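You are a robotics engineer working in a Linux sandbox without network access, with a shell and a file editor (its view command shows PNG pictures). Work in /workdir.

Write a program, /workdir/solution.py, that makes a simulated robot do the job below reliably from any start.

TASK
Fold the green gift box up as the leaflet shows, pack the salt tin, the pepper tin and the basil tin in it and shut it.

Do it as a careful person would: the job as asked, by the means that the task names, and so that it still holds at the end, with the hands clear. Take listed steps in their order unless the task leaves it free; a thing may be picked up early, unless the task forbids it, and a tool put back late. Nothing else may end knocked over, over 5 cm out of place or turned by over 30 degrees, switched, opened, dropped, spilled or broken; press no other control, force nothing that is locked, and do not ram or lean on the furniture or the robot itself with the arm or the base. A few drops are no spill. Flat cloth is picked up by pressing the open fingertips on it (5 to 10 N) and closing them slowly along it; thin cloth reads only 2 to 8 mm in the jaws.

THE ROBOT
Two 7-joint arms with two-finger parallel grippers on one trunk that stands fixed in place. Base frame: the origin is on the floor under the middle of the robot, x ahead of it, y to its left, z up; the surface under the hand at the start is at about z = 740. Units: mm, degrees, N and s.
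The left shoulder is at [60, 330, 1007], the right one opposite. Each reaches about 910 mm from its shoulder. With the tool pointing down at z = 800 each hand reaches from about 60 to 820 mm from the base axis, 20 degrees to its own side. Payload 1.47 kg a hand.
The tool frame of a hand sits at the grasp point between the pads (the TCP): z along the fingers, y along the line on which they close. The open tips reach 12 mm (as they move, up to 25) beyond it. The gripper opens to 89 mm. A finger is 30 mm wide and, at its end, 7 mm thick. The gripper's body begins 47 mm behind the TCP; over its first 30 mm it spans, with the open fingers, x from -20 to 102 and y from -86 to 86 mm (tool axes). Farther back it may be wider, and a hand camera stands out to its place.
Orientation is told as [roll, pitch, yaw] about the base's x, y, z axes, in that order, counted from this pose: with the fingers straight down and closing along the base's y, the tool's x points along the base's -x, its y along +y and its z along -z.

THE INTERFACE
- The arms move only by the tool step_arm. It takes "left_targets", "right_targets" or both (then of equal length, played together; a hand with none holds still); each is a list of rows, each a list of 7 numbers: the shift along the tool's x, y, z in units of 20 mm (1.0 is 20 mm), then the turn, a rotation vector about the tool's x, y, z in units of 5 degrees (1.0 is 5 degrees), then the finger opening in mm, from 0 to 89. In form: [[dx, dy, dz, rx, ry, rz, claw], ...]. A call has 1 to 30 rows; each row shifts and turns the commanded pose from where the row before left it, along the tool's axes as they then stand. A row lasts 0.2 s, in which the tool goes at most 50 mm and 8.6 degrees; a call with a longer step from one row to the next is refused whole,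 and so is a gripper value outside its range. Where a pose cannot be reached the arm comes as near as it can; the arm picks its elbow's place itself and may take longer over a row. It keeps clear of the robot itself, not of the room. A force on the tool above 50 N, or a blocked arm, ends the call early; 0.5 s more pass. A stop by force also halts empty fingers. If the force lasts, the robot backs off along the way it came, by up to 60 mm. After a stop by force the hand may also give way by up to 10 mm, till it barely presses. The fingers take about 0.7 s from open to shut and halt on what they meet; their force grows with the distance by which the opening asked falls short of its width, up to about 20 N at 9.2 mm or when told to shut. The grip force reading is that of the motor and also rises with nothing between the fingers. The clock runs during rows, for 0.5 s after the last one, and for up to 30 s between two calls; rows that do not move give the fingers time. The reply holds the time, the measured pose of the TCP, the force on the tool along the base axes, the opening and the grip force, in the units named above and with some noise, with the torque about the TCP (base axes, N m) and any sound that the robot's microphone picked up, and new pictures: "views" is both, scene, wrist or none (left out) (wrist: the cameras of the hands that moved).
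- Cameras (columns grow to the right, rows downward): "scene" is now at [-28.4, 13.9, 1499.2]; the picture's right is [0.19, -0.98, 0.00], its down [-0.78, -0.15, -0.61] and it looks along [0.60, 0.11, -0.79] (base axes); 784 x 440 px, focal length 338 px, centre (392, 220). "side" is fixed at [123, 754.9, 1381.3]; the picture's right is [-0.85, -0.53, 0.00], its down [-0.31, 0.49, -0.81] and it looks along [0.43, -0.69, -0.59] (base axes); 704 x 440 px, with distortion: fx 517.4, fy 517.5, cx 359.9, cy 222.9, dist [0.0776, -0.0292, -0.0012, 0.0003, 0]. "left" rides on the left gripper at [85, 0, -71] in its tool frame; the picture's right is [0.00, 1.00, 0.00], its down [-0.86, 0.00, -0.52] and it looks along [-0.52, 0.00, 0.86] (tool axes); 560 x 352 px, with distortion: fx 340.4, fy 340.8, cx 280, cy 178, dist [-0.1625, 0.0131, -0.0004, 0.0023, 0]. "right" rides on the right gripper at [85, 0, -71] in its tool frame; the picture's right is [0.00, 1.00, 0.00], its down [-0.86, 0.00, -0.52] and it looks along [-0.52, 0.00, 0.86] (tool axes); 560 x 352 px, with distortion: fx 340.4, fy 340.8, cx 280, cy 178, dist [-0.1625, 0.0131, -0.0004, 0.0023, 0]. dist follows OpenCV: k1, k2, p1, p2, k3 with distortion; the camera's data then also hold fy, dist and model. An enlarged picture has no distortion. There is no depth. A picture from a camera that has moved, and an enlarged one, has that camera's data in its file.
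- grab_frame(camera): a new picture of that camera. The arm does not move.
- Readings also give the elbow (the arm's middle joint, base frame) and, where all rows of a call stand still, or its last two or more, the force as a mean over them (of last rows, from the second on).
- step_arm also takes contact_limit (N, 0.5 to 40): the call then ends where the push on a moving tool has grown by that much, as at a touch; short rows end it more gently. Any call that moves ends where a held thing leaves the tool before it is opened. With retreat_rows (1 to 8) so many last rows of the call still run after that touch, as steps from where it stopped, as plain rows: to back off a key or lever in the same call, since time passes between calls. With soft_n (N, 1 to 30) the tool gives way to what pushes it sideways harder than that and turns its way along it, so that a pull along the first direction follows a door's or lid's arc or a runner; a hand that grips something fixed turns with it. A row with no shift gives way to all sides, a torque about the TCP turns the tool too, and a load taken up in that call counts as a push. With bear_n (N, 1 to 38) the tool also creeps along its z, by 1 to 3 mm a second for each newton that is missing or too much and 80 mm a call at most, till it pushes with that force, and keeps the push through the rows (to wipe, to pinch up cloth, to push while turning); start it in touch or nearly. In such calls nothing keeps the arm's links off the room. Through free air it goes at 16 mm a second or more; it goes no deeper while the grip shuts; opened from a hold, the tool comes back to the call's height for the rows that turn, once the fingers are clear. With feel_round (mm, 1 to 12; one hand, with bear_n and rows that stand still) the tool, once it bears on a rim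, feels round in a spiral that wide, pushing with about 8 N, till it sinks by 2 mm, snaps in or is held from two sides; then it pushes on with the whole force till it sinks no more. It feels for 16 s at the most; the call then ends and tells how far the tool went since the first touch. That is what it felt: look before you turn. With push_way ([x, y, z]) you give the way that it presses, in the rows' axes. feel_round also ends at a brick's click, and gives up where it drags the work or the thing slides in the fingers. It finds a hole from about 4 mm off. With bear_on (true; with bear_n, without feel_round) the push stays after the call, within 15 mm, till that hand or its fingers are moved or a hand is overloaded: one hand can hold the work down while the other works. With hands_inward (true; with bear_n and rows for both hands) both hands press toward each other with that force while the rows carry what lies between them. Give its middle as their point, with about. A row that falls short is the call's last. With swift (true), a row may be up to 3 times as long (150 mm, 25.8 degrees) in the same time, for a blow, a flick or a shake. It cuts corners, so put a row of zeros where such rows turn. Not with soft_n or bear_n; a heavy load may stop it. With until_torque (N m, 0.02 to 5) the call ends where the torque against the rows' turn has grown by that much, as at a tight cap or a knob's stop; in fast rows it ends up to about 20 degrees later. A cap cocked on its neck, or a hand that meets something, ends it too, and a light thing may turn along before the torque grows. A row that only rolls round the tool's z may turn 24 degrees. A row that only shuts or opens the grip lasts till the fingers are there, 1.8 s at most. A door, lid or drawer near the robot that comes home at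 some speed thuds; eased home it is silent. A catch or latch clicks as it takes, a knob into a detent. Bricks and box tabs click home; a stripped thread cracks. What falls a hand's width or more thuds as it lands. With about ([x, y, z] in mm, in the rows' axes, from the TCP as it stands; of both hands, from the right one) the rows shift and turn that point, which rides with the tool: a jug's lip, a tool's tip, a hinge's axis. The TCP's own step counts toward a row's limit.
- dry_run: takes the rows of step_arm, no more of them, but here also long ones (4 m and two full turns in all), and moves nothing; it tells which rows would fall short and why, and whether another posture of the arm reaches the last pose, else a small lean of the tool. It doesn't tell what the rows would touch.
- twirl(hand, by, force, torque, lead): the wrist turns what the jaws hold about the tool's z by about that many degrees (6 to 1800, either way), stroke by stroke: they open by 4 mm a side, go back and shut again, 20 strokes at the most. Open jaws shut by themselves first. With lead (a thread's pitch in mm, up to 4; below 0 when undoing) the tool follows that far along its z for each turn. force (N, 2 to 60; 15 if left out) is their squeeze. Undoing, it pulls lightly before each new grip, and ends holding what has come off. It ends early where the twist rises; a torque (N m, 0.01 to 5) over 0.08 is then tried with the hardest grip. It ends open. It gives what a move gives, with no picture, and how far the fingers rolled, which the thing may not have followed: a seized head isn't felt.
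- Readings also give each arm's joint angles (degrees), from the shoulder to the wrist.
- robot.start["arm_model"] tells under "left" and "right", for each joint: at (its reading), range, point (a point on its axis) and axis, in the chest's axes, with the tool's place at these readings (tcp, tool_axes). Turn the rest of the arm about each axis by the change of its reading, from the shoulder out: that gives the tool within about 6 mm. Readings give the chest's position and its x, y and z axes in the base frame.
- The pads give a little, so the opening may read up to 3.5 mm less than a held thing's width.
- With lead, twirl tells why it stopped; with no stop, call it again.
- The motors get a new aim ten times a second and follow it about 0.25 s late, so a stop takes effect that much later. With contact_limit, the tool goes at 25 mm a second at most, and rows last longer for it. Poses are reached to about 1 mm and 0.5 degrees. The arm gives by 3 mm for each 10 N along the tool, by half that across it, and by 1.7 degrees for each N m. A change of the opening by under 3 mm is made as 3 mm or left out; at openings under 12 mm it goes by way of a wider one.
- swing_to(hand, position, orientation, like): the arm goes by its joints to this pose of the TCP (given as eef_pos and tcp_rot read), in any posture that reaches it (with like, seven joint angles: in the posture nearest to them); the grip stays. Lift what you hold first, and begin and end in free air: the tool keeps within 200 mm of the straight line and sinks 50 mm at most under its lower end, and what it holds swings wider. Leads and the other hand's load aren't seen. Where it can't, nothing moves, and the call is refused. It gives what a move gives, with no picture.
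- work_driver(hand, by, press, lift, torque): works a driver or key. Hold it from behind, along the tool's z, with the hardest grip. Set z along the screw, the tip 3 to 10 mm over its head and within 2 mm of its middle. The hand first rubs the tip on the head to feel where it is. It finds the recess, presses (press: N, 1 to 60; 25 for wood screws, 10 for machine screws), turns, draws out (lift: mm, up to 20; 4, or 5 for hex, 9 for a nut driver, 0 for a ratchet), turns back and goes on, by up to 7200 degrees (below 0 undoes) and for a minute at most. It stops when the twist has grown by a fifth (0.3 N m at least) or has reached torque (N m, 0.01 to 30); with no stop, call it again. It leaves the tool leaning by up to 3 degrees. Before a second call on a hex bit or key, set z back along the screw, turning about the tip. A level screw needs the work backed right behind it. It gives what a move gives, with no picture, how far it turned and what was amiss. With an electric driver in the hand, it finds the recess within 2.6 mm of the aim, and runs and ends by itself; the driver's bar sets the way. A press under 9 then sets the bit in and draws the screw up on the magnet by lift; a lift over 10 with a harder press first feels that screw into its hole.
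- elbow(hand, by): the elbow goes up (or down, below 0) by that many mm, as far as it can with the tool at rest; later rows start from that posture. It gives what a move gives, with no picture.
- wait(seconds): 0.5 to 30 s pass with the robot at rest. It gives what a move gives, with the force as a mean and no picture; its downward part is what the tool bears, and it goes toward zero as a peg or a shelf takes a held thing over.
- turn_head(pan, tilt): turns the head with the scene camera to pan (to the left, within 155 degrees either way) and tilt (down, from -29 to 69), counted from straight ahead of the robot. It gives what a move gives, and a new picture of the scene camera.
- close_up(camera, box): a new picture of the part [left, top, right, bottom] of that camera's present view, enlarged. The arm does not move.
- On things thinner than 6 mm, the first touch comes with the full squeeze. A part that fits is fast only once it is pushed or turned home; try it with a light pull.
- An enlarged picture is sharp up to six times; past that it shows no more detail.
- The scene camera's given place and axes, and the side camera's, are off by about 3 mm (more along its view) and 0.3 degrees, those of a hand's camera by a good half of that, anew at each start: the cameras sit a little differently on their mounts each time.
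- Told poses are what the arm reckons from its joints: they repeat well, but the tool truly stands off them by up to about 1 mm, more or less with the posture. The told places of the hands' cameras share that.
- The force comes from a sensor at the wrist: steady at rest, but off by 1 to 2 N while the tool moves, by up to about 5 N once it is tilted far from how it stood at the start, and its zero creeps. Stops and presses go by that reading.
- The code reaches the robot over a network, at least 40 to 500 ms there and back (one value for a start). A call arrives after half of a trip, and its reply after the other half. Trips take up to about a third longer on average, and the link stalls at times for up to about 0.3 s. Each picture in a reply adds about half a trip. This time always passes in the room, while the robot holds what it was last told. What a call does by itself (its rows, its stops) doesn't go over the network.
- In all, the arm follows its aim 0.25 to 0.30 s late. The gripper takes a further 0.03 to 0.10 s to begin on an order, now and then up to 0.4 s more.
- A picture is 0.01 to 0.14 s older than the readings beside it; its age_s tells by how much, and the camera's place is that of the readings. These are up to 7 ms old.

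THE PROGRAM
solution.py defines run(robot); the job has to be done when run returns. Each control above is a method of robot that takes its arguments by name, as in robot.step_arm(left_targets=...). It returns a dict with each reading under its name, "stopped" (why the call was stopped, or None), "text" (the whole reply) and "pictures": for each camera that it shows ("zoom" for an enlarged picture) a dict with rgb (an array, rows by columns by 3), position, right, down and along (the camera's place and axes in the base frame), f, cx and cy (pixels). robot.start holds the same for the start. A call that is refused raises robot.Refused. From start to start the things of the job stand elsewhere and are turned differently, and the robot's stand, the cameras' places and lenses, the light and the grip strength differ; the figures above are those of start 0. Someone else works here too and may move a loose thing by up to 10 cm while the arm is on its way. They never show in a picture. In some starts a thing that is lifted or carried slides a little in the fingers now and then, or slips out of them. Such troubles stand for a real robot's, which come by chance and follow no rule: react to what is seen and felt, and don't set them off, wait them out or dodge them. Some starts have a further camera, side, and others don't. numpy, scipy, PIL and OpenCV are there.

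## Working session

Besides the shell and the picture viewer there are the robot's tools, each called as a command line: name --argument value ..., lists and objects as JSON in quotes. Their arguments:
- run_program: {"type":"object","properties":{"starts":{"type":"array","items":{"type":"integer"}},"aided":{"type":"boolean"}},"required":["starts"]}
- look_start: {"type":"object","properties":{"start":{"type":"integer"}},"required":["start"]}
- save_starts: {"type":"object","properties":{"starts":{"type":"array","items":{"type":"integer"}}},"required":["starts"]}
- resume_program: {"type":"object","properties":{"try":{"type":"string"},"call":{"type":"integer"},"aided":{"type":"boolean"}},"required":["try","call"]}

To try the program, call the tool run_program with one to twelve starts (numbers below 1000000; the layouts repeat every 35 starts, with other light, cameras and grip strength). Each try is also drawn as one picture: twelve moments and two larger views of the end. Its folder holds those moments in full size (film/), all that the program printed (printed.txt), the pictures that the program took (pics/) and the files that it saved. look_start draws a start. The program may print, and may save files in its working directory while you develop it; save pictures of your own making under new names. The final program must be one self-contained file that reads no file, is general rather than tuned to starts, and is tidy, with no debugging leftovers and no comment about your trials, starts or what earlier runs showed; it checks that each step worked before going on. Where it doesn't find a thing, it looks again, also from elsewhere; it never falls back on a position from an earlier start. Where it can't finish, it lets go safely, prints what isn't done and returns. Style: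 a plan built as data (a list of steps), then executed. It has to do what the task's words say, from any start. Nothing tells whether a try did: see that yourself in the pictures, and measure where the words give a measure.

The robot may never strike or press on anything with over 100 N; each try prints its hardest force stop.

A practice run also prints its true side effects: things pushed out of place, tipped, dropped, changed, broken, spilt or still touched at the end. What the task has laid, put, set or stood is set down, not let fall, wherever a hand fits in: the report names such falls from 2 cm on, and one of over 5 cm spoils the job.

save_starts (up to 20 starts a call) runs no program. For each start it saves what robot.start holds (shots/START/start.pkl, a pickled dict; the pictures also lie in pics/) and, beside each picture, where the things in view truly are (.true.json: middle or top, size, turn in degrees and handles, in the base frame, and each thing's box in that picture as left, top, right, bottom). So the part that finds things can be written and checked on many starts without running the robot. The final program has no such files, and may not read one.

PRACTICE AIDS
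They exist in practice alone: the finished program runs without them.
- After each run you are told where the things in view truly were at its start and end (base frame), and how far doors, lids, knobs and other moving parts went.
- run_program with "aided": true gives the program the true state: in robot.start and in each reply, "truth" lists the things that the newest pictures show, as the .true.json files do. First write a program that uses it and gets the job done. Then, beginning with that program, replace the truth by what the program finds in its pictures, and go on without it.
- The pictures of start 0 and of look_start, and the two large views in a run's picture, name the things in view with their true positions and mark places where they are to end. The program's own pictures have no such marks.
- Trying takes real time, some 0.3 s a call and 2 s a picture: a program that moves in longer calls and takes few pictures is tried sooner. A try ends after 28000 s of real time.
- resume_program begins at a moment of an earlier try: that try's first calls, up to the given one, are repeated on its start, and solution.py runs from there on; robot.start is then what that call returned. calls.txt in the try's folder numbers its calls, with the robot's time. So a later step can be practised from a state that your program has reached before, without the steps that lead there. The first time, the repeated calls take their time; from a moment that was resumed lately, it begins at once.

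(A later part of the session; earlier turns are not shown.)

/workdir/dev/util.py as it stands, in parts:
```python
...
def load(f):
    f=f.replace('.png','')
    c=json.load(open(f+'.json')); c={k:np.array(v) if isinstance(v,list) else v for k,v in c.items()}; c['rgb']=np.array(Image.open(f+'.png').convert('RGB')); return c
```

```bash
cd /workdir/dev; for f in lib0.py lib1.py s_shift.py s_edge.py s_back.py s_ears.py; do echo "#### $f"; cat $f; done
```

```text
#### lib0.py
import numpy as np, time, pickle
from scipy.spatial.transform import Rotation as Rot
R0=np.diag([-1.,1.,-1.])
def rpy(r,p,y): return Rot.from_euler('xyz',[r,p,y],degrees=True).as_matrix()@R0
def to_rpy(R): return Rot.from_matrix(R@R0.T).as_euler('xyz',degrees=True)
def rot(axis,deg):
    a=np.asarray(axis,float); return Rot.from_rotvec(a/np.linalg.norm(a)*np.radians(deg)).as_matrix()
def V(*a): return np.array(a,float)
X,Y,Z=np.eye(3)
class Bot:
    def __init__(s,robot):
        s.r=robot; s.last=dict(robot.start); s.gap={h:float(np.clip(robot.start[h+'_finger_gap'],0,89)) for h in('left','right')}
        s.truth={}; s.note(robot.start); s.n=0; s.cmd={h:s.pose(h) for h in ('left','right')}; s.cams=dict(robot.start.get('pictures') or {})
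    def note(s,rep):
        s.last.update(rep)
        for t in (rep.get('truth') or []): s.truth[t['name'].replace('green gift box ','').replace('green gift box','box')]=t
        return rep
    def call(s,name,**k):
        s.n+=1
        rep=s.note(getattr(s.r,name)(**k))
        s.cams.update({c:v for c,v in (rep.get('pictures') or {}).items() if c!='zoom'})
        if name in('swing_to',): s.cmd[k['hand']]=(np.array(k['position']),rpy(*k['orientation']))
        return rep
    def sync(s,h):
        p,R=s.pose(h); f=R.T@s.force(h)
        s.cmd[h]=(p-R@(f*V(.15,.15,.3)),R)
    def pose(s,h): return np.array(s.last[h+'_eef_pos'],float), rpy(*s.last[h+'_tcp_rot'])
    def force(s,h): return np.array(s.last[h+'_wrist_force'],float)
    def rows(s,start,poses):
        p,R=start; out=[]
        for q,Q,g in poses:
            out.append([*(R.T@(q-p)/20),*(np.degrees(Rot.from_matrix(R.T@Q).as_rotvec())/5),float(g)]); p,R=q,Q
        return [[float(v) for v in r] for r in out]
    def line(s,a,b,step=40,turn=8,n=None):
        (p,R,g),(q,Q,g2)=a,b
        rv=Rot.from_matrix(R.T@Q).as_rotvec()
        n=n or max(1,int(np.ceil(max(np.linalg.norm(q-p)/step,np.degrees(np.linalg.norm(rv))/turn))))
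        return [(p+(q-p)*i/n,R@Rot.from_rotvec(rv*i/n).as_matrix(),g2) for i in range(1,n+1)]
    def path(s,h,way,step=40,turn=8):
        cur=(*s.cmd[h],s.gap[h]); out=[]
        for w in way:
            w=(cur[0] if w[0] is None else np.array(w[0],float), cur[1] if len(w)<2 or w[1] is None else w[1], cur[2] if len(w)<3 or w[2] is None else w[2])
            out+=s.line(cur,w,step,turn); cur=w
        return out
    def play(s,paths,**k):
        n=max(len(p) for p in paths.values())
        paths={h:p+[p[-1]]*(n-len(p)) for h,p in paths.items()}
        for i in range(0,n,30):
            args={h+'_targets':s.rows(s.cmd[h],p[i:i+30]) for h,p in paths.items()}
            kk=dict(k)
            if i+30<n: kk.pop('views',None)
            rep=s.call('step_arm',**args,**kk)
            for h,p in paths.items(): s.gap[h]=p[i:i+30][-1][2]
            for h,p in paths.items(): s.cmd[h]=p[i:i+30][-1][:2]
            short=[l for l in rep['text'].split('\n') if 'out of reach' in l or 'short' in l]
            if rep['stopped'] or short or 'bear_n' in k or 'soft_n' in k:
                for h in paths: s.sync(h)
            if short: print('   SHORT',[l[:10]+l[l.find('(row'):] for l in short]); s.shorts=getattr(s,'shorts',0)+1
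            if getattr(s,'shorts',0)>3: raise RuntimeError('short')
            if rep['stopped'] and 'as much as was asked' not in rep['stopped'] and 'held thing' not in rep['stopped']: raise RuntimeError(rep['stopped'])
            for l in rep['text'].split('\n'):
                if 'sound' in l or 'click' in l or 'heard' in l: print('   ',l)
            if 'click' in rep['text']: s.clicks=getattr(s,'clicks',0)+rep['text'].count('click')
            if rep['stopped'] and 'held thing' in rep['stopped']:
                j=int(rep['stopped'].split('row ')[1].split()[0]); print('   left the tool',j)
                return s.play({h:p[i+j-1:] for h,p in paths.items()},**k)
            if rep['stopped'] or short: break
        return rep
    def go(s,h,*way,step=40,turn=8,**k): return s.play({h:s.path(h,way,step,turn)},**k)
    def show(s,h,tag=''):
        L=s.last; print(f"[{s.n}] t={L['time_s']} {tag} {h} p={L[h+'_eef_pos']} r={L[h+'_tcp_rot']} F={L[h+'_wrist_force']} gap={L[h+'_finger_gap']} gf={L[h+'_gripper_force']} q={L[h+'_joint angles']}")
    def angles(s):
        return {k:t['now'] for k,t in s.truth.items() if 'now' in t}
def project(cam,P):
    d=np.asarray(P,float)-cam['position']
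    x,y,z=d@cam['right'],d@cam['down'],d@cam['along']; x,y=x/z,y/z
    k1,k2,p1,p2,k3=cam['dist'] if 'dist' in cam else (0,0,0,0,0)
    r2=x*x+y*y; f=1+k1*r2+k2*r2**2+k3*r2**3
    return np.stack([cam['f']*(x*f+2*p1*x*y+p2*(r2+2*x*x))+cam['cx'],cam.get('fy',cam['f'])*(y*f+p1*(r2+2*y*y)+2*p2*x*y)+cam['cy']],-1)
def zoom(b,camera,P,half):
    if camera not in b.cams: b.call('grab_frame',camera=camera)
    cam=b.cams[camera]
    u,v=project(cam,P); H,W=cam['rgb'].shape[:2]; r=half*cam['f']/np.linalg.norm(np.asarray(P)-cam['position'])
    box=[max(0,u-r*W/H),max(0,v-r),min(W,u+r*W/H),min(H,v+r)]
    return b.call('close_up',camera=camera,box=[int(x) for x in box])['pictures']['zoom']
def ext(g): return float(np.interp(g,[0,10,20,40,60,75,89],[24.6,25.2,25.3,24.2,21.3,17.6,12.3]))
def frame(z,x):
    z=np.asarray(z,float)/np.linalg.norm(z); x=np.asarray(x,float); x=x-z*(x@z); x/=np.linalg.norm(x); return np.c_[x,np.cross(z,x),z]
def boxframe(b):
    t=b.truth['box']; return V(t['centre'][0],t['centre'][1],740),rot(Z,t['yaw'])
def tcp(point,R,g=0,dx=0,dy=0): return np.asarray(point,float)-R@V(dx,dy,ext(g))
def ang(b): return ' '.join(f"{''.join(w[0] for w in k.split())}={v:.0f}" for k,v in sorted(b.angles().items()))+f" box={b.truth['box']['centre']},{b.truth['box']['yaw']},{b.truth['box']['tilt']}"
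def swing(b,h,p,R,like=None):
    k={} if like is None else {'like':[float(x) for x in like]}
    return b.call('swing_to',hand=h,position=[float(x) for x in p],orientation=to_rpy(R).tolist(),**k)
def still(b,h,n=3,**k): return b.go(h,*[(None,)]*n,**k)

def nz(b): return ' '.join(f"{''.join(w[0] for w in k.split())}={v:.0f}" for k,v in sorted(b.angles().items()) if abs(v)>=1.5)+" @%d,%d,%d,%d"%(*b.truth['box']['centre'][:2],b.truth['box']['yaw'],b.truth['box']['tilt'])
def rep1(b,h,c,B,tag=''):
    p,R=b.pose(h); t=(p+R@V(0,0,ext(b.gap[h]))-c)@B
    print(f"[{b.n}] {tag} tip={np.round(t,1).tolist()} err={np.round((p-b.cmd[h][0])@B,1).tolist()} F={np.round(b.force(h)@B,1).tolist()} g={b.last[h+'_finger_gap']} | {nz(b)}")
#### lib1.py
SIDE={'left':-1,'right':1}; OTHER={'left':'right','right':'left'}
def both(b,wl,wr,step=40,turn=8,**k):
    return b.play({'left':b.path('left',wl,step,turn),'right':b.path('right',wr,step,turn)},**k)
def sind(a): return np.sin(np.radians(a))
def cosd(a): return np.cos(np.radians(a))
def tand(a): return np.tan(np.radians(a))
class Fr:
    """box frame mirrored for one hand: u grows toward that hand's side"""
    def __init__(s,b,h,cB=None):
        s.b=b; s.h=h; s.c,s.B=cB or boxframe(b); s.M=s.B@np.diag([SIDE[h],1,1])
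    def P(s,u,v,z): return s.c+s.M@V(u,v,z)
    def D(s,u,v,z): return s.M@V(u,v,z)
    def R(s,turn=0,out=0,back=0):
        z=-V(tand(out),tand(back),1); z/=np.linalg.norm(z)
        ax=np.cross(-Z,z); L=np.eye(3) if np.linalg.norm(ax)<1e-6 else rot(ax,np.degrees(np.arcsin(np.linalg.norm(ax))))
        return frame(s.M@z,s.M@L@V(-sind(turn),-cosd(turn),0))
    def at(s,p,R,g=0,n=None):
        """pose with the fingertip's middle (or its outermost point along n) at p"""
        off=V(0,0,ext(g))
        if n is not None:
            d=R.T@(s.M@np.asarray(n,float)); d/=np.linalg.norm(d)
            hx=np.clip(d[0]*8,-1,1); hy=np.clip(d[1]*8,-1,1)
            off=off+V(15.5*hx,(g/2+6)*hy,0)
        return (s.P(*p)-R@off,R,g)
    def tip(s):
        p,R=s.b.pose(s.h); return np.linalg.inv(s.M)@(p+R@V(0,0,ext(s.b.gap[s.h]))-s.c)
    def F(s): return np.linalg.inv(s.M)@s.b.force(s.h)
    def log(s,tag=''):
        print(f"[{s.b.n}] {tag} {s.h[0]} tip={np.round(s.tip()).astype(int).tolist()} F={np.round(s.F(),1).tolist()} g={s.b.last[s.h+'_finger_gap']:.1f}/{s.b.last[s.h+'_gripper_force']:.0f} o={np.linalg.norm(s.b.force(OTHER[s.h])):.0f}|{nz(s.b)}")
def up(b,h,z,g=None):
    p,R=b.cmd[h]
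    if p[2]<740+z: b.go(h,(V(p[0],p[1],740+z),R,g))
def park(b,h,z=270):
    up(b,h,z); b.go(h,(V(430,-SIDE[h]*330,740+z),rpy(0,0,-SIDE[h]*20)))
def over(b,h,pose,z,rise=0):
    p,R,g=pose; c=b.cmd[h][0]; zz=max(740+z,p[2])
    b.go(h,(V(c[0],c[1],max(c[2],zz)),),(V(p[0],p[1],zz),R,g),(p+Z*rise,R,g))
def hold(b,h,p,R,z=100,n=30,g=0):
    f=Fr(b,h); pose=f.at(p,R,g,n=(0,0,-1))
    over(b,h,pose,z,10); b.go(h,(pose[0]-Z*8,),contact_limit=3)
    b.go(h,(None,),(None,),bear_n=n,bear_on=True,push_way=[float(x) for x in R.T@-Z])
def unhold(b,h):
    b.go(h,(b.pose(h)[0]+Z*1,),step=3); b.go(h,(b.cmd[h][0]+Z*20,))
def snap(b,cam='side',P=(0,0,50),half=150):
    c,B=boxframe(b); b.call('grab_frame',camera=cam); zoom(b,cam,c+B@V(*P),half)
def lift2(b,f,Rf,edge,n,hinge,pre,angles,travel=14,verbose=True):
    h=f.h; n=V(*n); edge=V(*edge)
    T=lambda p,a=0: f.at(p,Rf(a),0,n=n)
    over(b,h,T(edge-n*8),90,10); still(b,h,2); F0=f.F()
    b.go(h,(T(edge-n*8-Z*8)[0],),contact_limit=2)
    z0=(b.cmd[h][0]-T(edge)[0])[2]-1.5
    b.go(h,(T(edge-n*3+Z*z0)[0],)); 
    for s in np.arange(0,travel,1.5):
        b.go(h,(T(edge+n*s+Z*z0)[0],))
        F=f.F()-F0
        if -F@n-.5*F[2]>pre: break
    f.log(f'pre {s} {np.round(F0,1)}')
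    hp,out=V(*hinge[0]),V(*hinge[1]); r=(edge-hp)@out
    for a in angles:
        d=-out*cosd(a)-Z*sind(a); m=n+out*(-(n@out))+d*(-(n@out))
        b.go(h,T(edge+m*s+out*r*(cosd(a)-1)+Z*(z0+1.2+r*sind(a)),a),step=20)
        fa=-(f.F()-F0)@m
        if verbose: f.log(f'a{a} s{s:.1f} fa{fa:.1f}')
        s+=np.clip((pre-fa)/2,-1,2)
REST_Q=[105,-45,-95,130,-45,65,-90]
def rest(b,h,z=280):
    up(b,h,z); p=V(440,-SIDE[h]*340,740+z); R=rpy(0,0,-SIDE[h]*50)
    b.go(h,(p,R)); swing(b,h,p,R,REST_Q); 
def qs(b,h): print('     q',np.round(b.last[h+'_joint angles']).astype(int).tolist())

def bear(b,h,n,g=None,rows=3,way=-Z,**k):
    R=b.cmd[h][1]; return b.go(h,*[(None,None,g)]*rows,bear_n=n,push_way=[float(x) for x in R.T@way],**k)
#### s_shift.py
def shift(b,goal,yaw1):
    for it in range(4):
        b.call('grab_frame',camera='scene')
        c,B=boxframe(b); yaw=b.truth['box']['yaw']; d=(yaw1-yaw+180)%360-180
        if abs(d)<3 and np.linalg.norm(c-goal)<8: break
        best=None
        for sv in(1,-1):
            a=(yaw+sv*24+90+90)%180-90
            dd=np.clip(a+d,-65,65)-a
            sc=abs(d-dd)+max(0,abs(a)-65)*5+abs(a)*.01
            if best is None or sc<best[0]: best=(sc,sv,dd)
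        _,sv,d=best
        m=c+B@V(0,60,0); m1=goal+rot(Z,yaw1)@V(0,60,0)
        Rs={'left':rpy(0,0,20),'right':rpy(0,0,-20)}
        sg=1 if (B@V(134,55*sv,0))[1]>0 else -1
        def spot(h,t):
            s=sg if h=='left' else -sg
            Bt=rot(Z,yaw+d*t); ct=m+(m1-m)*t-Bt@V(0,60,0); L=Bt.T@Rs[h]
            return ct+Bt@V(s*(134.5+2+16*abs(L[0,0])+6*abs(L[0,1])),s*sv*(55+2+16*abs(L[1,0])+6*abs(L[1,1])),0)
        both(b,*[[(tcp(spot(h,0)+Z*80,Rs[h]),Rs[h],0),(tcp(spot(h,0)+Z*10,Rs[h]),)] for h in Rs])
        z={}
        for h in Rs:
            b.go(h,(tcp(spot(h,0)-Z*5,Rs[h]),),contact_limit=2); z[h]=b.cmd[h][0][2]-.8
        n=int(max(abs(d)/4,np.linalg.norm(m-m1)/12))+2
        b.play({h:[(V(*tcp(spot(h,t),Rs[h])[:2],z[h]),Rs[h],0) for t in np.linspace(0,1,n)] for h in Rs})

        both(b,*[[(b.cmd[h][0]+Z*80,)] for h in Rs]); print(nz(b))
#### s_edge.py
def probe_edge(b):
    P=[]
    for h in('left','right'):
        y=-SIDE[h]*200; R=rpy(0,0,-SIDE[h]*20)
        b.go(h,(V(250,y,900),R,0)); b.go(h,(tcp(V(250,y,728),R),R,0))
        b.go(h,(tcp(V(420,y,728),R),R,0),contact_limit=2,step=10)
        p=b.pose(h)[0]; P.append(V(p[0]+16*cosd(20)+6*sind(20),p[1]))
        b.go(h,(p-X*15,),(p-X*15+Z*120,))
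    print('edge',P); return P
def front_edge(b,h='right',tops=(150,153)):
    o=OTHER[h]; g=Fr(b,o)
    hold(b,o,(15,25,2.6),g.R(90,20,25),n=22); g.log('hold')
    f=Fr(b,h); L=35
    def E(a,d=22):
        return f.at((35,-54-62.5*cosd(a)-1.3*sind(a)+d*sind(L),1.3+62.5*sind(a)-1.3*cosd(a)-d*cosd(L)),f.R(90,12,-L),n=(0,cosd(L),sind(L)))
    def A(a):
        r=np.interp(a,[55,90],[40,50]); l=np.interp(a,[55,110],[L,17])
        return f.at((35,-54-r*cosd(a)-1.3*sind(a),1.3+r*sind(a)-1.3*cosd(a)),f.R(90,12,-l),n=(0,1,0))
    p,R,_=E(0); s=(p+f.D(0,-22,-4),R,0)
    over(b,h,s,100); b.go(h,(p+f.D(0,0,-4),),step=10); f.log('under')
    b.go(h,*[E(a) for a in (0,8,16,24)],step=10); f.log()
    b.go(h,*[E(a) for a in (32,40,48,55)],step=10); f.log()
    lo=60
    for top in tops:
        b.go(h,*[A(a) for a in np.r_[np.arange(lo,top,10),top,top]],step=12); f.log(f'top {top}')
        b.go(h,*[A(a) for a in np.r_[np.arange(top,65,-15),65]],step=20); f.log()
    park(b,h,150); unhold(b,o)
#### s_back.py
def rolled(cB,h,deg,pivot=135):
    """the box frame rolled about a line on hand h's side"""
    c,B=cB; Q=rot(B@Y,SIDE[h]*deg); P=c+B@V(SIDE[h]*pivot,0,0); return (P+Q@(c-P),Q@B)
def front_grip(g,W=80,u=45,r=32,gap=0):
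    e=V(0,-cosd(W),sind(W)); return g.at(V(u,-54,1.3)+e*r,g.R(90,0,W-90),gap)
def grasp_front(b,o,W,cB=None):
    g=Fr(b,o,cB)
    over(b,o,front_grip(g,W,r=85,gap=40),130); b.go(o,front_grip(g,W,gap=40),step=20)
    b.go(o,front_grip(g,W),(None,),(None,)); g.log('grasp')
def lid_grip(f,hinge,th,u=88,gap=0):
    l=V(0,cosd(th),sind(th))
    return f.at(V(u,*hinge)+l*55,frame(f.D(-1,0,0),f.D(*l)),gap)
def wing_grip(f,a,lead=0,u=88,gap=0,dr=0):
    return lid_grip(f,(54+(63+dr)*cosd(a),1.3+(63+dr)*sind(a)),a+lead,u,gap)
def back(b,h='right',goal=None):
    o=OTHER[h]; cB=boxframe(b); W=min(90,b.angles()['front wall']-2)
    grasp_front(b,o,W)
    cB=(V(490,0,740),rot(Z,-90))
    b.go(o,front_grip(Fr(b,o,(cB[0]+Z*1,cB[1])),W),step=20)
    fr=Fr(b,h,rolled(cB,o,28))
    over(b,h,wing_grip(fr,0,u=175,gap=60),200)
    b.go(o,*[front_grip(Fr(b,o,rolled(cB,o,d)),W) for d in (4,8,12,16,20,24,28)],views='scene'); qs(b,o)
    b.go(h,wing_grip(fr,0,gap=60),step=20); b.go(h,wing_grip(fr,0),(None,),(None,)); fr.log('wing'); qs(b,h)
    def two(steps):
        P={h:[],o:[]}
        for d,hinge,th in steps:
            k=rolled(cB,o,d); P[h].append(lid_grip(Fr(b,h,k),hinge,th)); P[o].append(front_grip(Fr(b,o,k),W))
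        b.play({x:b.path(x,P[x],step=40,turn=8) for x in P}); Fr(b,h,cB).log(str(np.round([d,*hinge,th])))
    plate=lambda p:(-54+171*cosd(p),1.3+171*sind(p))
    two([(28-22*t,plate(16.4*t),28*t) for t in np.linspace(.15,1,7)])
    for v,th in ((104,31),(98,36),(94,44),(91,52)): two([(6,(v,49.6),th)])
    arc=lambda a,dv=0:(54+63*cosd(a)+dv,1.3+64*sind(a))
    two([(max(0,6-(a-50)/4),arc(a,-3),a+8) for a in range(56,81,6)])
    two([(0,arc(a,-2),a+8) for a in range(86,105,6)])
    g=Fr(b,o,cB); f=Fr(b,h,cB)
    b.go(o,front_grip(g,W,gap=30),(None,),(None,)); b.go(o,front_grip(g,W,r=80,gap=30),(b.cmd[o][0]+g.D(200,-60,90),)); f.log('alone')
    b.go(h,*[wing_grip(f,a,np.interp(a,[104,140],[8,4])) for a in np.r_[np.arange(110,142,6),142]]); f.log('top'); qs(b,h)
    b.call('wait',seconds=20); f.log('dwell')
    b.go(h,*[wing_grip(f,a,4) for a in np.r_[np.arange(142,92,-7),92]])
    b.go(h,wing_grip(f,90,4,gap=70),(None,),(None,),(None,)); f.log('open')
    b.go(h,wing_grip(f,90,4,u=175,gap=70),views='scene'); f.log('off')
#### s_ears.py
def fix_grip(g,W=90,r=34,gap=0):
    e=V(0,-cosd(W),sind(W)); n=V(0,sind(W),cosd(W))
    z=-(e*cosd(30)+X*sind(30)); R=frame(g.D(*z),g.D(-1,0,0))
    p=V(35,-54,1.3)+e*34+(r-34)*-z
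    return g.at(p,R,gap)
def fixture(b,o,cB=None):
    g=Fr(b,o,cB); W=min(90,b.angles().get('front wall',78)+4)
    over(b,o,fix_grip(g,W,r=95,gap=36),140); b.go(o,fix_grip(g,W,gap=36),step=20)
    b.go(o,fix_grip(g,W),(None,),(None,)); b.go(o,fix_grip(g,90)); g.log('fix')
def unfix(b,o,cB):
    g=Fr(b,o,cB); b.go(o,fix_grip(g,gap=30),(None,),(None,)); b.go(o,fix_grip(g,r=110,gap=30))
def ear_pose(f,sv,W,a):
    e=V(0,sv*cosd(W),sind(W)); n=V(0,-sv*sind(W),cosd(W))
    d=X*cosd(a)+n*sind(a); m=-X*sind(a)+n*cosd(a)
    if sv<0: R=f.R(90,8,np.interp(a,[0,90,130],[-12,0,8])); r=36
    else: R=f.R(30,np.interp(a,[20,50],[50,35]),-22); r=36
    p=V(85,sv*54,1.3)+e*20+d*r-m*1.3; p[2]=20
    return f.at(p,R,n=m)
def ear(b,h,cB,sv,W,top=158):
    f=Fr(b,h,cB); A=lambda a: ear_pose(f,sv,W,a)
    lo=-48 if sv<0 else -25; s=A(lo)
    if sv<0: over(b,h,s,130)
    else:
        over(b,h,(s[0]+f.D(60,0,30),s[1],0),170); b.go(h,s)
    qs(b,h)
    b.go(h,*[A(a) for a in np.r_[np.arange(lo,top,12),top]],step=12); b.call('wait',seconds=8); f.log(f'top {top}'); qs(b,h)
    b.go(h,*[A(a) for a in np.r_[np.arange(top,75,-15),75]],step=15); f.log()
    b.go(h,(b.cmd[h][0]+f.D(30,0,0),),(b.cmd[h][0]+f.D(80,0,90),))
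def nudge(b,h,cB):
    f=Fr(b,h,cB); R=f.R(90,15,0)
    over(b,h,f.at((20,150,190),R),290); b.go(h,f.at((20,25,190),R),step=15); f.log('nudge'); b.go(h,f.at((20,80,190),R),step=10); up(b,h,290); f.log()
```

```bash
cd /workdir/dev; for f in s_side.py s_lid.py s_tin.py e26.py e27.py e28.py e29.py e25.py e24.py pr.sh; do echo "#### $f"; cat $f; done
```

```text
#### s_side.py
HS=V(88.3,0,1.3)
def s_finger(f,P,n,lean,gap,back=0):
    """the upper finger's leading tip corner at P"""
    R=f.R(0,lean,0); up=V(-cosd(lean),0,sind(lean)); ax=V(sind(lean),0,cosd(lean))
    off=gap/2+(6.5 if up@n>0 else 0)
    R=R@rot(Y,-back)
    return f.at(P-up*off+ax*16*sind(back)+Y*(4+back*.6),R,gap)
def s_lift(f,a,d=27):
    e=V(cosd(a),0,sind(a)); n=V(-sind(a),0,cosd(a))
    if a<45: return s_finger(f,HS+e*131-n*1.3-V(sind(45),0,cosd(45))*d,n,45,0)
    return s_finger(f,HS+e*(131-d)-n*1.3,n,np.interp(a,[45,80],[45,60]),0)
def s_fold(f,phi,lean_back=True):
    t1=np.interp(phi,[0,80],[0,66]); r=np.interp(phi,[90,170],[36,46]); a2=90+t1; a3=90+phi
    e=V(cosd(a3),0,sind(a3)); n=V(-sind(a3),0,cosd(a3))
    P=HS+Z*63+V(cosd(a2),0,sind(a2))*6.9+e*r-n*1.3
    lean=min(60,90-phi/2)
    gap=(89.6-P[0])/cosd(lean) if phi>=60 else 70
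    return s_finger(f,P,n,lean,gap,np.interp(phi,[100,160],[0,30])*lean_back)
def raise_side(b,h,cB,grip,front=None):
    o=OTHER[h]; f=Fr(b,h,cB)
    s=s_lift(f,15); over(b,h,(s[0]+f.D(25,0,8),s[1],0),140)
    tilt=lambda dd: b.go(o,*[grip(Fr(b,o,rolled(cB,o,d,89))) for d in dd])
    tilt((3,6,9,11)); f.log('tilt')
    b.go(h,s,step=15); tilt((8,4,0)); f.log('under')
    b.go(h,*[s_lift(f,a) for a in range(20,91,5)]); f.log()
    b.go(h,*[s_fold(f,p) for p in (0,0,0,10,20,30,40,50,60,70,80,90)],step=10); f.log('90')
def curl(b,h,cB):
    f=Fr(b,h,cB)
    for pp in ((100,110,120,130,140,150),(156,162,168,172)):
        b.go(h,*[s_fold(f,p) for p in pp],step=10); f.log(str(pp[-1]))
def straddle(f,u): return s_finger(f,V(u-62.2,0,100),-Z,45,88)
def uncurl(b,h,cB):
    f=Fr(b,h,cB); b.call('wait',seconds=3)
    b.go(h,*[s_fold(f,p) for p in (160,145,130,115,100)],straddle(f,90),straddle(f,140),step=20); f.log('sprung')
    b.go(h,(b.cmd[h][0]+f.D(50,0,60),))
def regain(b,h,cB):
    f=Fr(b,h,cB); s=straddle(f,140); over(b,h,(s[0]+f.D(40,0,40),s[1],s[2]),200)
    b.go(h,s,straddle(f,90),s_fold(f,100),step=15); f.log('regain')
def wall_grip(g,gap=0,z=22): return g.at((85,22,z),g.R(0,0,-30),gap)
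def press_side(b,h,cB):
    f=Fr(b,h,cB)
    b.go(h,wall_grip(f,9.5,25),(None,),(None,),step=4); f.log('10'); b.clicks=0
    for n in (14,20,25,30,35):
        bear(b,h,n,None,5); f.log(f'{n}')
        if b.clicks>=2: break
    b.go(h,(None,None,14),(None,)); bear(b,h,27,None,6); f.log('home')
    b.go(h,wall_grip(f,14),step=4)
def leave_wall(b,h,cB):
    f=Fr(b,h,cB); b.go(h,wall_grip(f,26),(None,),(None,)); b.go(h,(b.cmd[h][0]+f.D(0,-50,87),))
def wing_fix(g): return wing_grip(g,79,6)
def wing_fixture(b,o,cB):
    g=Fr(b,o,cB)
    over(b,o,wing_grip(g,76,8,u=175,gap=85),230); b.go(o,wing_grip(g,76,8,gap=85),step=20)
    b.go(o,wing_grip(g,76,8),(None,),(None,),(None,)); b.go(o,wing_fix(g),step=8); g.log('wingfix'); qs(b,o)
def lid_back(b,o,cB):
    g=Fr(b,o,cB)
    b.go(o,*[lid_grip(g,(54,64.3),th) for th in range(92,49,-6)],step=8); b.call('wait',seconds=3)
    b.go(o,*[lid_grip(g,(54,64.3),th) for th in (58,66,74)],lid_grip(g,(54,64.3),74,gap=60),(None,),(None,)); g.log('open')
    b.go(o,lid_grip(g,(54,64.3),74,u=175,gap=60))
#### s_lid.py
def lid_axes(th):
    """along the lid and its inner normal; th=0 upright, 90 shut"""
    return V(0,-sind(th),cosd(th)),V(0,-cosd(th),-sind(th))
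HL=V(0,52.5,64)
def tuck_grip(g,th,t=0,s=-11,gap=0,u=15):
    l,_=lid_axes(th); e,_=lid_axes(th+t); R=frame(g.D(*-e),g.D(-1,0,0))
    p,R,_=g.at(HL+X*u+l*105+e*s,R,0); return p,R,gap
def grasp_tuck(b,o,cB,th):
    g=Fr(b,o,cB); over(b,o,tuck_grip(g,th,s=75,gap=50),290); b.go(o,tuck_grip(g,th,gap=50),step=25)
    b.go(o,tuck_grip(g,th),(None,),(None,)); g.log('tuck'); qs(b,o)
def wing_pose(f,th,a,r=38):
    l,n=lid_axes(th); d=X*cosd(a)+n*sind(a); m=-X*sind(a)+n*cosd(a)
    return f.at(HL+X*77+l*60+d*r-m*1.3,frame(f.D(-1,0,0),f.D(*l)),0,n=m)
def fold_wing(b,h,cB,th,top=148):
    f=Fr(b,h,cB); A=lambda a: wing_pose(f,th,a); s=A(-22)
    over(b,h,(s[0]+f.D(50,0,0),s[1],0),230); b.go(h,s)
    for aa in (np.arange(-22,40,12),np.arange(50,100,12),np.r_[np.arange(110,top,12),top]):
        b.go(h,*[A(a) for a in aa],step=12); f.log(f'wing {aa[-1]}')
    b.call('wait',seconds=8); f.log('dwell')
    b.go(h,*[A(a) for a in np.r_[np.arange(top,70,-15),70]],step=15); b.go(h,(b.cmd[h][0]+f.D(70,0,0),)); f.log('off')
def leave_tuck(b,o,cB,th,t=0,s=-11):
    g=Fr(b,o,cB); b.go(o,tuck_grip(g,th,t,s,gap=40),(None,),(None,)); b.go(o,tuck_grip(g,th,t,s=75,gap=40))
def hold_wall(b,h,cB,v=-10,n=18):
    f=Fr(b,h,cB); R=f.R(20,35,0); hold(b,h,(85.5,v,65.6),R,z=160,n=n); f.log('holder')
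def fold_tuck(b,o,cB,th,top=118,th1=-25):
    g=Fr(b,o,cB); b.go(o,tuck_grip(g,th,gap=16),(None,),tuck_grip(g,th,s=18,gap=16),tuck_grip(g,th,s=18),(None,),(None,))
    T=lambda t,**k: tuck_grip(g,np.interp(t,[30,top],[th,th1]),t,18,**k)
    for tt in (np.arange(0,41,8),np.arange(48,81,8),np.r_[np.arange(88,top,8),top]):
        b.go(o,*[T(t) for t in tt]); g.log(f'tuck {tt[-1]}'); qs(b,o)
    b.call('wait',seconds=3)
    b.go(o,*[T(t) for t in np.r_[np.arange(top,65,-8),65]]); leave_tuck(b,o,cB,np.interp(65,[30,top],[th,th1]),65,18); g.log('off')
def stop_pose(f,d=0): return f.at((58,-55.3-d,54),f.R(65,62,-45),0,n=(0,1,0))
def back_stop(f,d=0): return f.at((50,55.3+d,35),f.R(115,55,35),0,n=(0,-1,0))
def vee(f,th,r,lean=0,t=None,gap=89,u=-20,d=40):
    l,n=lid_axes(th); P=HL+X*u+l*r+n*.5
    if t is not None:
        e,m=lid_axes(th+t); c=HL+X*u+l*105+e*d-m*.5-P; gap=np.linalg.norm(c); lean=np.degrees(np.arctan2(-c[2],-c[1]))
    return f.at(P+V(0,-cosd(lean),-sind(lean))*gap/2,f.R(90,0,-lean),gap)
def shut(b,A,B,cB):
    fa,fb=Fr(b,A,cB),Fr(b,B,cB)
    s=stop_pose(fb,25); over(b,B,(s[0]+fb.D(60,0,10),s[1],0),150); b.go(B,s); b.go(B,stop_pose(fb,0),step=10); qs(b,B)
    P=lambda th:vee(fa,th,np.interp(th,[-30,0,50],[104,94,72]),np.interp(th,[30,55],[0,-12]))
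    over(b,A,P(-30),250); qs(b,A)
    for tt in (range(-30,31,6),(36,42,48,52,55)):
        b.go(A,*[P(th) for th in tt],step=12); fa.log(f'lid {tt[-1]}')
    s=stop_pose(fb,25); e=back_stop(fb,20); b.go(B,s,(s[0]+fb.D(90,-10,10),),(e[0]+fb.D(90,0,10),e[1]),e); b.go(B,back_stop(fb),step=8); qs(b,B)
    b.go(A,*[vee(fa,55,72,-12,gap=g) for g in np.arange(89,65,-3.2)]); fa.log('near')
    Q=lambda th,t:vee(fa,th,72,t=t)
    for tt in ((61,70,80),(88,95,102),(109,116,116)):
        b.go(A,*[Q(55,t) for t in tt],step=12); fa.log(f'tuck {tt[-1]}'); fb.log()
    for tt in ((58,61),(64,67)):
        b.go(A,*[Q(th,116) for th in tt],step=12); fa.log(f'lid {tt[-1]}')
    b.go(A,*[vee(fa,67,72,l,gap=g) for l,g in zip(np.linspace(36,0,9),np.linspace(42,70,9))]); fa.log('open')
    for tt in ((70,74,78),(81,84,87),(89,90),(91,)):
        b.go(A,*[vee(fa,th,76,gap=70) for th in tt],step=12); fa.log(f'lid {tt[-1]}')
    b.call('wait',seconds=3); b.go(A,*[vee(fa,th,76,gap=70) for th in (88,84,78,70,60)],step=12); fa.log('off')
    b.go(B,e,(e[0]+fb.D(90,0,10),))
#### s_tin.py
def tin_move(b,h,name,to,yaw_to=0):
    t=b.truth[name]; c=V(*t['centre']); mid=-SIDE[h]*30
    yaw=(t['yaw']-mid+90)%180-90+mid
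    R=rpy(0,0,yaw); p=V(c[0],c[1],740+5+ext(40))
    over(b,h,(p,R,65),130); b.go(h,(None,None,30),(None,),(None,)); up(b,h,90)
    R=rpy(0,0,yaw_to); b.go(h,(V(*to,830),R),(V(*to,p[2]),R)); b.go(h,(None,None,60),(None,)); up(b,h,120)
def tin_pick(b,h,name,lean=12):
    t=b.truth[name]; c=V(*t['centre']); mid=-SIDE[h]*60
    yaw=(t['yaw']-mid+90)%180-90+mid
    R=rot(Z,yaw)@rpy(0,-lean,0); p=tcp(V(c[0],c[1],740+3+16*sind(lean)),R,40)
    over(b,h,(p,R,65),130); F0=b.force(h); b.go(h,(None,None,30),(None,),(None,)); up(b,h,130); b.call('wait',seconds=.6)
    print(name,b.last[h+'_finger_gap'],b.force(h)-F0)
def tin_put(b,h,cB,u,v=2,lean=12,side=0):
    f=Fr(b,h,cB); R=f.R(0,-side,-lean); p=tcp(f.P(u,v,2.6+3+16*sind(lean)),R,40)
    b.go(h,(p+f.D(210-u,-25,80),R),(p+f.D(0,-25,80),)); b.go(h,(p+f.D(0,-3,45),),(p+Z*8,),step=20); b.go(h,(p-Z*2,),contact_limit=2); f.log('put')
    b.go(h,(None,None,46),(None,),(None,)); b.go(h,(p+Z*25,),step=12); b.go(h,(p+f.D(0,-3,45),),(p+f.D(0,-25,80),)); f.log('up')
def tin_push(b,h,cB,u0,u1,v=2,lean=12):
    f=Fr(b,h,cB); R=f.R(0,0,-lean); P=lambda u,z:f.at((u+6.5,v,z),R,0)
    b.go(h,(P(u0,85)[0]+f.D(0,-20,0),R,0)); b.go(h,P(u0,50),P(u0,12),step=20); f.log('down'); b.go(h,P(u1,12),step=8); f.log('pushed'); b.go(h,P(u1+4,12),P(u1+4,50),(P(u1,85)[0]+f.D(0,-20,0),))
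def tins(b):
    c,B=boxframe(b)
    print([(k[:4],np.round((V(*t['centre'])-c)@B).tolist(),round(t['yaw'])) for k,t in b.truth.items() if 'tin' in k])

def leave(b,h,cB):
    f=Fr(b,h,cB); b.go(h,(b.cmd[h][0]+f.D(150,-20,20),)); rest(b,h)
#### e26.py
def look(b): b.call('grab_frame',camera='scene'); print(nz(b)); return boxframe(b)
def run(robot):
    b=Bot(robot); cB=look(b); L,R='left','right'
    tin_move(b,L,'salt tin',(650,220),0); rest(b,L); cB=look(b)
    W=b.angles().get('back wall',80)
    fixture(b,R,cB); ear(b,L,cB,1,W); ear(b,L,cB,-1,90,150); rest(b,L); unfix(b,R,cB); rest(b,R); cB=look(b)
    fixture(b,L,cB); ear(b,R,cB,1,W-4); ear(b,R,cB,-1,90,150); rest(b,R)
    raise_side(b,R,cB,fix_grip); curl(b,R,cB); uncurl(b,R,cB); rest(b,R); unfix(b,L,cB); rest(b,L); cB=look(b)
    wing_fixture(b,R,cB); raise_side(b,L,cB,wing_fix); curl(b,L,cB)
    b.go(R,wing_grip(Fr(b,R,cB),92,8),step=5); press_side(b,L,cB)
    b.go(L,wall_grip(Fr(b,L,cB)),(None,),(None,)); lid_back(b,R,cB); rest(b,R)
    regain(b,R,cB); curl(b,R,cB); press_side(b,R,cB); leave_wall(b,R,cB); rest(b,R); leave_wall(b,L,cB); rest(b,L)
    snap(b,'scene',(0,0,50),150); print(nz(b))
#### e27.py
def look(b): b.call('grab_frame',camera='scene'); print(nz(b)); return boxframe(b)
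def run(robot):
    b=Bot(robot); cB=look(b); L,R='left','right'; th=b.angles().get('lid',-16)
    grasp_tuck(b,L,cB,th); fold_wing(b,R,cB,th); rest(b,R); leave_tuck(b,L,cB,th); rest(b,L); cB=look(b); th=b.angles().get('lid',-16)
    grasp_tuck(b,R,cB,th); fold_wing(b,L,cB,th); hold_wall(b,L,cB); fold_tuck(b,R,cB,th); rest(b,R); unhold(b,L); rest(b,L)
    snap(b,'scene',(0,0,90),170); print(nz(b))
#### e28.py
def look(b): b.call('grab_frame',camera='scene'); print(nz(b)); return boxframe(b)
def run(robot):
    b=Bot(robot); cB=look(b); L,R='left','right'
    tin_pick(b,L,'salt tin'); tin_put(b,L,cB,30); leave(b,L,cB); cB=look(b); tins(b)
    tin_pick(b,R,'pepper tin'); tin_put(b,R,cB,24); tin_push(b,R,cB,50,14); leave(b,R,cB); cB=look(b); tins(b)
    tin_pick(b,R,'basil tin'); tin_put(b,R,cB,43); leave(b,R,cB); cB=look(b); tins(b)
    snap(b,'scene',(0,0,60),170); print(nz(b))
#### e29.py
def look(b): b.call('grab_frame',camera='scene'); print(nz(b)); return boxframe(b)
def run(robot):
    b=Bot(robot); cB=look(b); L,R='left','right'
    shut(b,L,R,cB); rest(b,R); rest(b,L); b.call('wait',seconds=20)
    snap(b,'scene',(0,0,60),170); print(nz(b))
#### e25.py
def wall_grip(g,gap=0): return g.at((85,30,22),g.R(0,0,-30),gap)
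def run(robot):
    b=Bot(robot); b.gap={'left':0,'right':0}; b.call('grab_frame',camera='scene'); cB=boxframe(b); h='left'; o='right'; f=Fr(b,h,cB); g=Fr(b,o,cB)
    side(b,o,cB,wall_grip,second=True,start=1)
    b.go(h,wall_grip(f,30),(None,),(None,)); b.go(h,(b.cmd[h][0]+f.D(0,-50,80),)); rest(b,h); rest(b,o)
    snap(b,'scene',(0,0,50),150); print(nz(b))
#### e24.py
def run(robot):
    b=Bot(robot); b.gap={'left':10,'right':0}; h='left'; b.call('grab_frame',camera='scene'); cB=boxframe(b); f=Fr(b,h,cB); f.log()
    R=f.R(0,0,-30)
    b.go(h,(None,None,6.5),(None,),(None,)); f.log()
    for n,g in ((10,6.5),(15,6.5),(20,6.5),(24,6.5),(28,6.5),(32,6.5),(36,6.5)):
        r=bear(b,h,n,g,5); f.log(f'{n} {g}')
        if getattr(b,'clicks',0)>1: break
    b.go(h,(None,None,30),(None,),(None,)); f.log('open')
    b.go(h,(b.cmd[h][0]+Z*80,)); f.log()
#### pr.sh
#!/bin/bash
# pr.sh [n lines from end] : compact print of the newest run
d=$(ls -d /workdir/runs/* | tail -1); grep -v '^     q' $d/printed.txt | tail -${1:-200} | cut -c1-${2:-175}
```

View /workdir/start0/pics/000_scene.png

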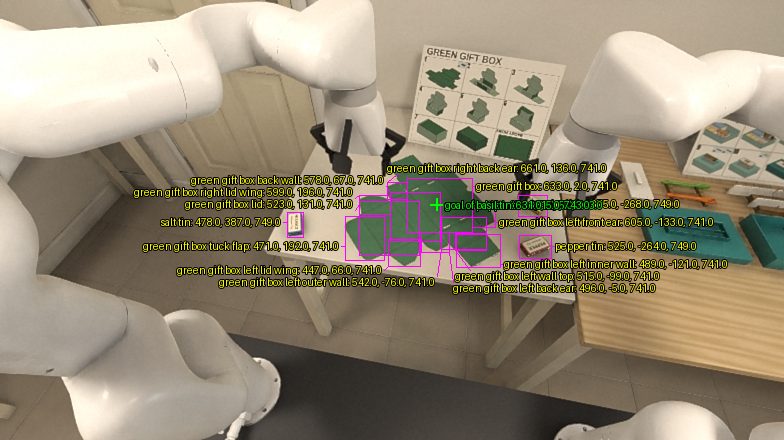

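```bash
cd /workdir; cat dev/off.py dev/mont.py dev/util.py; cat dev/v5.py; cat dev/kin.py; python3 -c "
import pickle
L=pickle.load(open('dev/layouts.pkl','rb'))
for i,l in enumerate(L):
    t,b,tins=l
    import numpy as np
    print(i,np.round(t).astype(int).tolist(),np.round(b).astype(int).tolist(),[np.round(v).astype(int).tolist() for v in (tins.values() if isinstance(tins,dict) else tins)])
"; ls runs/058_start2 runs/058_start2/pics | head -40
```

```text
import glob
for f in ['lib0','lib1','kin']: exec(open(f'/workdir/dev/{f}.py').read())
for f in sorted(glob.glob('/workdir/dev/s_*.py')): exec(open(f).read())
S=pickle.load(open('/workdir/shots/2/start.pkl','rb'))
K={h:Kin(S['arm_model'][h],S['chest position']) for h in('left','right')}
def sols(h,pose,n=40,seed=0):
    rng=np.random.default_rng(seed); k=K[h]; out=[]
    for i in range(n):
        q0=k.at+rng.normal(size=7)*V(60,30,60,20,60,30,90)
        q,e=k.ik(pose[0],pose[1],np.clip(q0,k.rng[:,0]+5,k.rng[:,1]-5))
        if e<.5: out.append(q)
    return out
def elbow(h,q): return K[h].fk(q)[2][3]
exec(open('/workdir/dev/geo.py').read())
import sys
from PIL import Image, ImageDraw
out=sys.argv[1]; cols=int(sys.argv[2]); fs=sys.argv[3:]
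ims=[Image.open(f).convert('RGB') for f in fs]
w=max(i.width for i in ims); h=max(i.height for i in ims)
sc=min(1,1900/(w*cols)); w=int(w*sc); h=int(h*sc)
W=Image.new('RGB',(w*cols,h*((len(ims)+cols-1)//cols)))
for i,im in enumerate(ims):
    im=im.resize((int(im.width*sc),int(im.height*sc)),Image.LANCZOS); ImageDraw.Draw(im).text((4,2),fs[i].split('/')[-1],fill=(255,255,0))
    W.paste(im,((i%cols)*w,(i//cols)*h))
W.save(out)
exec(open('/workdir/dev/lib0.py').read())
import json,cv2,glob
from PIL import Image
def load(f):
    f=f.replace('.png','')
    c=json.load(open(f+'.json')); c={k:np.array(v) if isinstance(v,list) else v for k,v in c.items()}; c['rgb']=np.array(Image.open(f+'.png').convert('RGB')); return c
import pickle,json,time,sys,glob
exec(open('/workdir/src/a_geom.py').read()+open('/workdir/src/b_sight.py').read())
L=[]
for s in range(20):
    S=pickle.load(open(f'shots/{s}/start.pkl','rb')); T={}
    for f in glob.glob(f'shots/{s}/pics/*.true.json'):
        j=json.load(open(f))
        for t in (j if isinstance(j,list) else j['things']): T[t['name']]=t
    b=T['green gift box']; p=Place(*b['centre'][:2],wrap(b['yaw']+90)); tb=find_table(View(S['pictures']['scene']))
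    o=[]
    for sv in (1,-1):
        P=p.points([(153,73*sv,0),(-153,-73*sv,0)]); P=P[np.argsort(-P[:,1])]
        o.append((int(norm(P[0,:2]-(60,330))),int(norm(P[1,:2]-(60,-330))),int(P[:,0].min()-tb.front),int(P[0,1]-P[1,1])))
    tins={k[:-4]:Place(*t['centre'][:2],t['yaw']) for k,t in T.items() if k.endswith(' tin')}
    lf=T.get('leaflet'); rim=p.points(BLANK_RIM)
    print(s,[int(x) for x in tb],int(p.yaw),o,[int(norm(vec(t.x,abs(t.y))-(60,330))) for t in tins.values()],int(rim[:,0].max()-tb.front),lf and (lf['centre'][0]-tb.front,lf['yaw'],lf['size']))
    L.append((tuple(tb),tuple(p),{k:tuple(v) for k,v in tins.items()}))
pickle.dump(L,open('dev/layouts.pkl','wb'))
class Kin:
    def __init__(s,m,chest):
        s.at=np.array(m['at'],float); s.rng=np.array(m['range'],float)
        s.pt=np.array(m['point'],float)+np.array(chest); s.ax=np.array(m['axis'],float); s.ax/=np.linalg.norm(s.ax,axis=1)[:,None]
        s.tcp=np.array(m['tcp'],float)+np.array(chest); s.R=np.array(m['tool_axes'],float).T
        u,_,vt=np.linalg.svd(s.R); s.R=u@vt
    def fk(s,q):
        R=np.eye(3); t=np.zeros(3); P=[];A=[]
        Rs=Rot.from_rotvec(s.ax*np.radians(np.asarray(q)-s.at)[:,None]).as_matrix()
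        for i in range(7):
            P.append(R@s.pt[i]+t); A.append(R@s.ax[i])
            t=R@(s.pt[i]-Rs[i]@s.pt[i])+t; R=R@Rs[i]
        return R@s.tcp+t,R@s.R,np.array(P),np.array(A)
    def ik(s,p,R,q,pull=None,it=60):
        q=np.array(q,float)
        for k in range(it):
            t,Q,P,A=s.fk(q)
            e=np.r_[(p-t)/200,Rot.from_matrix(R@Q.T).as_rotvec()]
            J=np.c_[np.cross(A,t-P)/200,A].T
            Ji=J.T@np.linalg.inv(J@J.T+1e-3*np.eye(6))
            d=Ji@e
            if pull is not None and k<it-10: d+=(np.eye(7)-Ji@J)@np.radians(pull-q)*0.3
            elif np.linalg.norm(e)<1e-4: break
            d=np.degrees(d); d*=min(1,15/max(1e-9,np.abs(d).max()))
            q=np.clip(q+d,s.rng[:,0]+3,s.rng[:,1]-3)
        t,Q,P,A=s.fk(q)
        return q,np.linalg.norm(p-t)+200*np.linalg.norm(Rot.from_matrix(R@Q.T).as_rotvec())
0 [390, 440, -350] [633, 2, 130] [[478, 387, -159], [525, -264, 123], [675, -268, -125]]
1 [390, 500, -288] [528, 142, -7] [[709, 337, -150], [610, -196, -70], [698, -133, 119]]
2 [337, 298, -502] [588, 30, -83] [[536, 240, -74], [542, -304, 0], [553, -385, 28]]
3 [383, 352, -444] [604, 56, -103] [[568, 242, 45], [529, -367, -86], [745, -308, 163]]
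4 [341, 494, -300] [516, 43, 57] [[458, 357, 99], [570, -216, 127], [444, -220, -122]]
5 [281, 384, -404] [469, -56, -11] [[376, 243, -24], [341, -255, 132], [599, -263, 136]]
6 [380, 342, -446] [543, -40, 27] [[520, 290, -26], [519, -369, 157], [774, -264, -160]]
7 [385, 388, -402] [506, -75, -16] [[451, 314, 22], [569, -309, -62], [741, -289, -97]]
8 [340, 384, -402] [535, -75, 44] [[524, 284, 92], [538, -284, 19], [726, -303, 56]]
9 [383, 302, -494] [534, -63, -3] [[572, 237, 156], [464, -324, 143], [544, -438, 162]]
10 [389, 346, -448] [628, 2, 144] [[501, 272, -4], [535, -314, 77], [739, -298, 158]]
11 [283, 444, -346] [468, 97, 37] [[381, 329, -8], [424, -156, 138], [457, -289, 93]]
12 [342, 344, -454] [561, 48, 53] [[457, 231, -25], [722, -286, 45], [455, -413, -82]]
13 [341, 438, -352] [541, -7, 4] [[442, 332, -103], [388, -139, -172], [446, -287, -50]]
14 [390, 500, -292] [569, 35, -9] [[443, 321, 96], [631, -245, 132], [789, -235, -109]]
15 [399, 346, -456] [545, 0, -125] [[592, 256, -141], [495, -321, 110], [671, -231, 122]]
16 [388, 304, -492] [617, -42, -69] [[560, 167, 120], [641, -375, 2], [465, -356, -151]]
17 [289, 498, -290] [495, 134, -16] [[329, 372, -136], [633, -155, -141], [359, -103, 96]]
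18 [335, 290, -500] [473, -99, 11] [[448, 224, 63], [523, -402, -147], [676, -296, 156]]
19 [335, 354, -440] [571, -133, 97] [[523, 265, -35], [410, -332, 109], [684, -318, 131]]
runs/058_start2:
calls.txt
film
film.png
pics
printed.txt
solution.py

runs/058_start2/pics:
364_scene.json
364_scene.png
365_scene.json
365_scene.png
397_scene.json
397_scene.png
398_zoom.json
398_zoom.png
```

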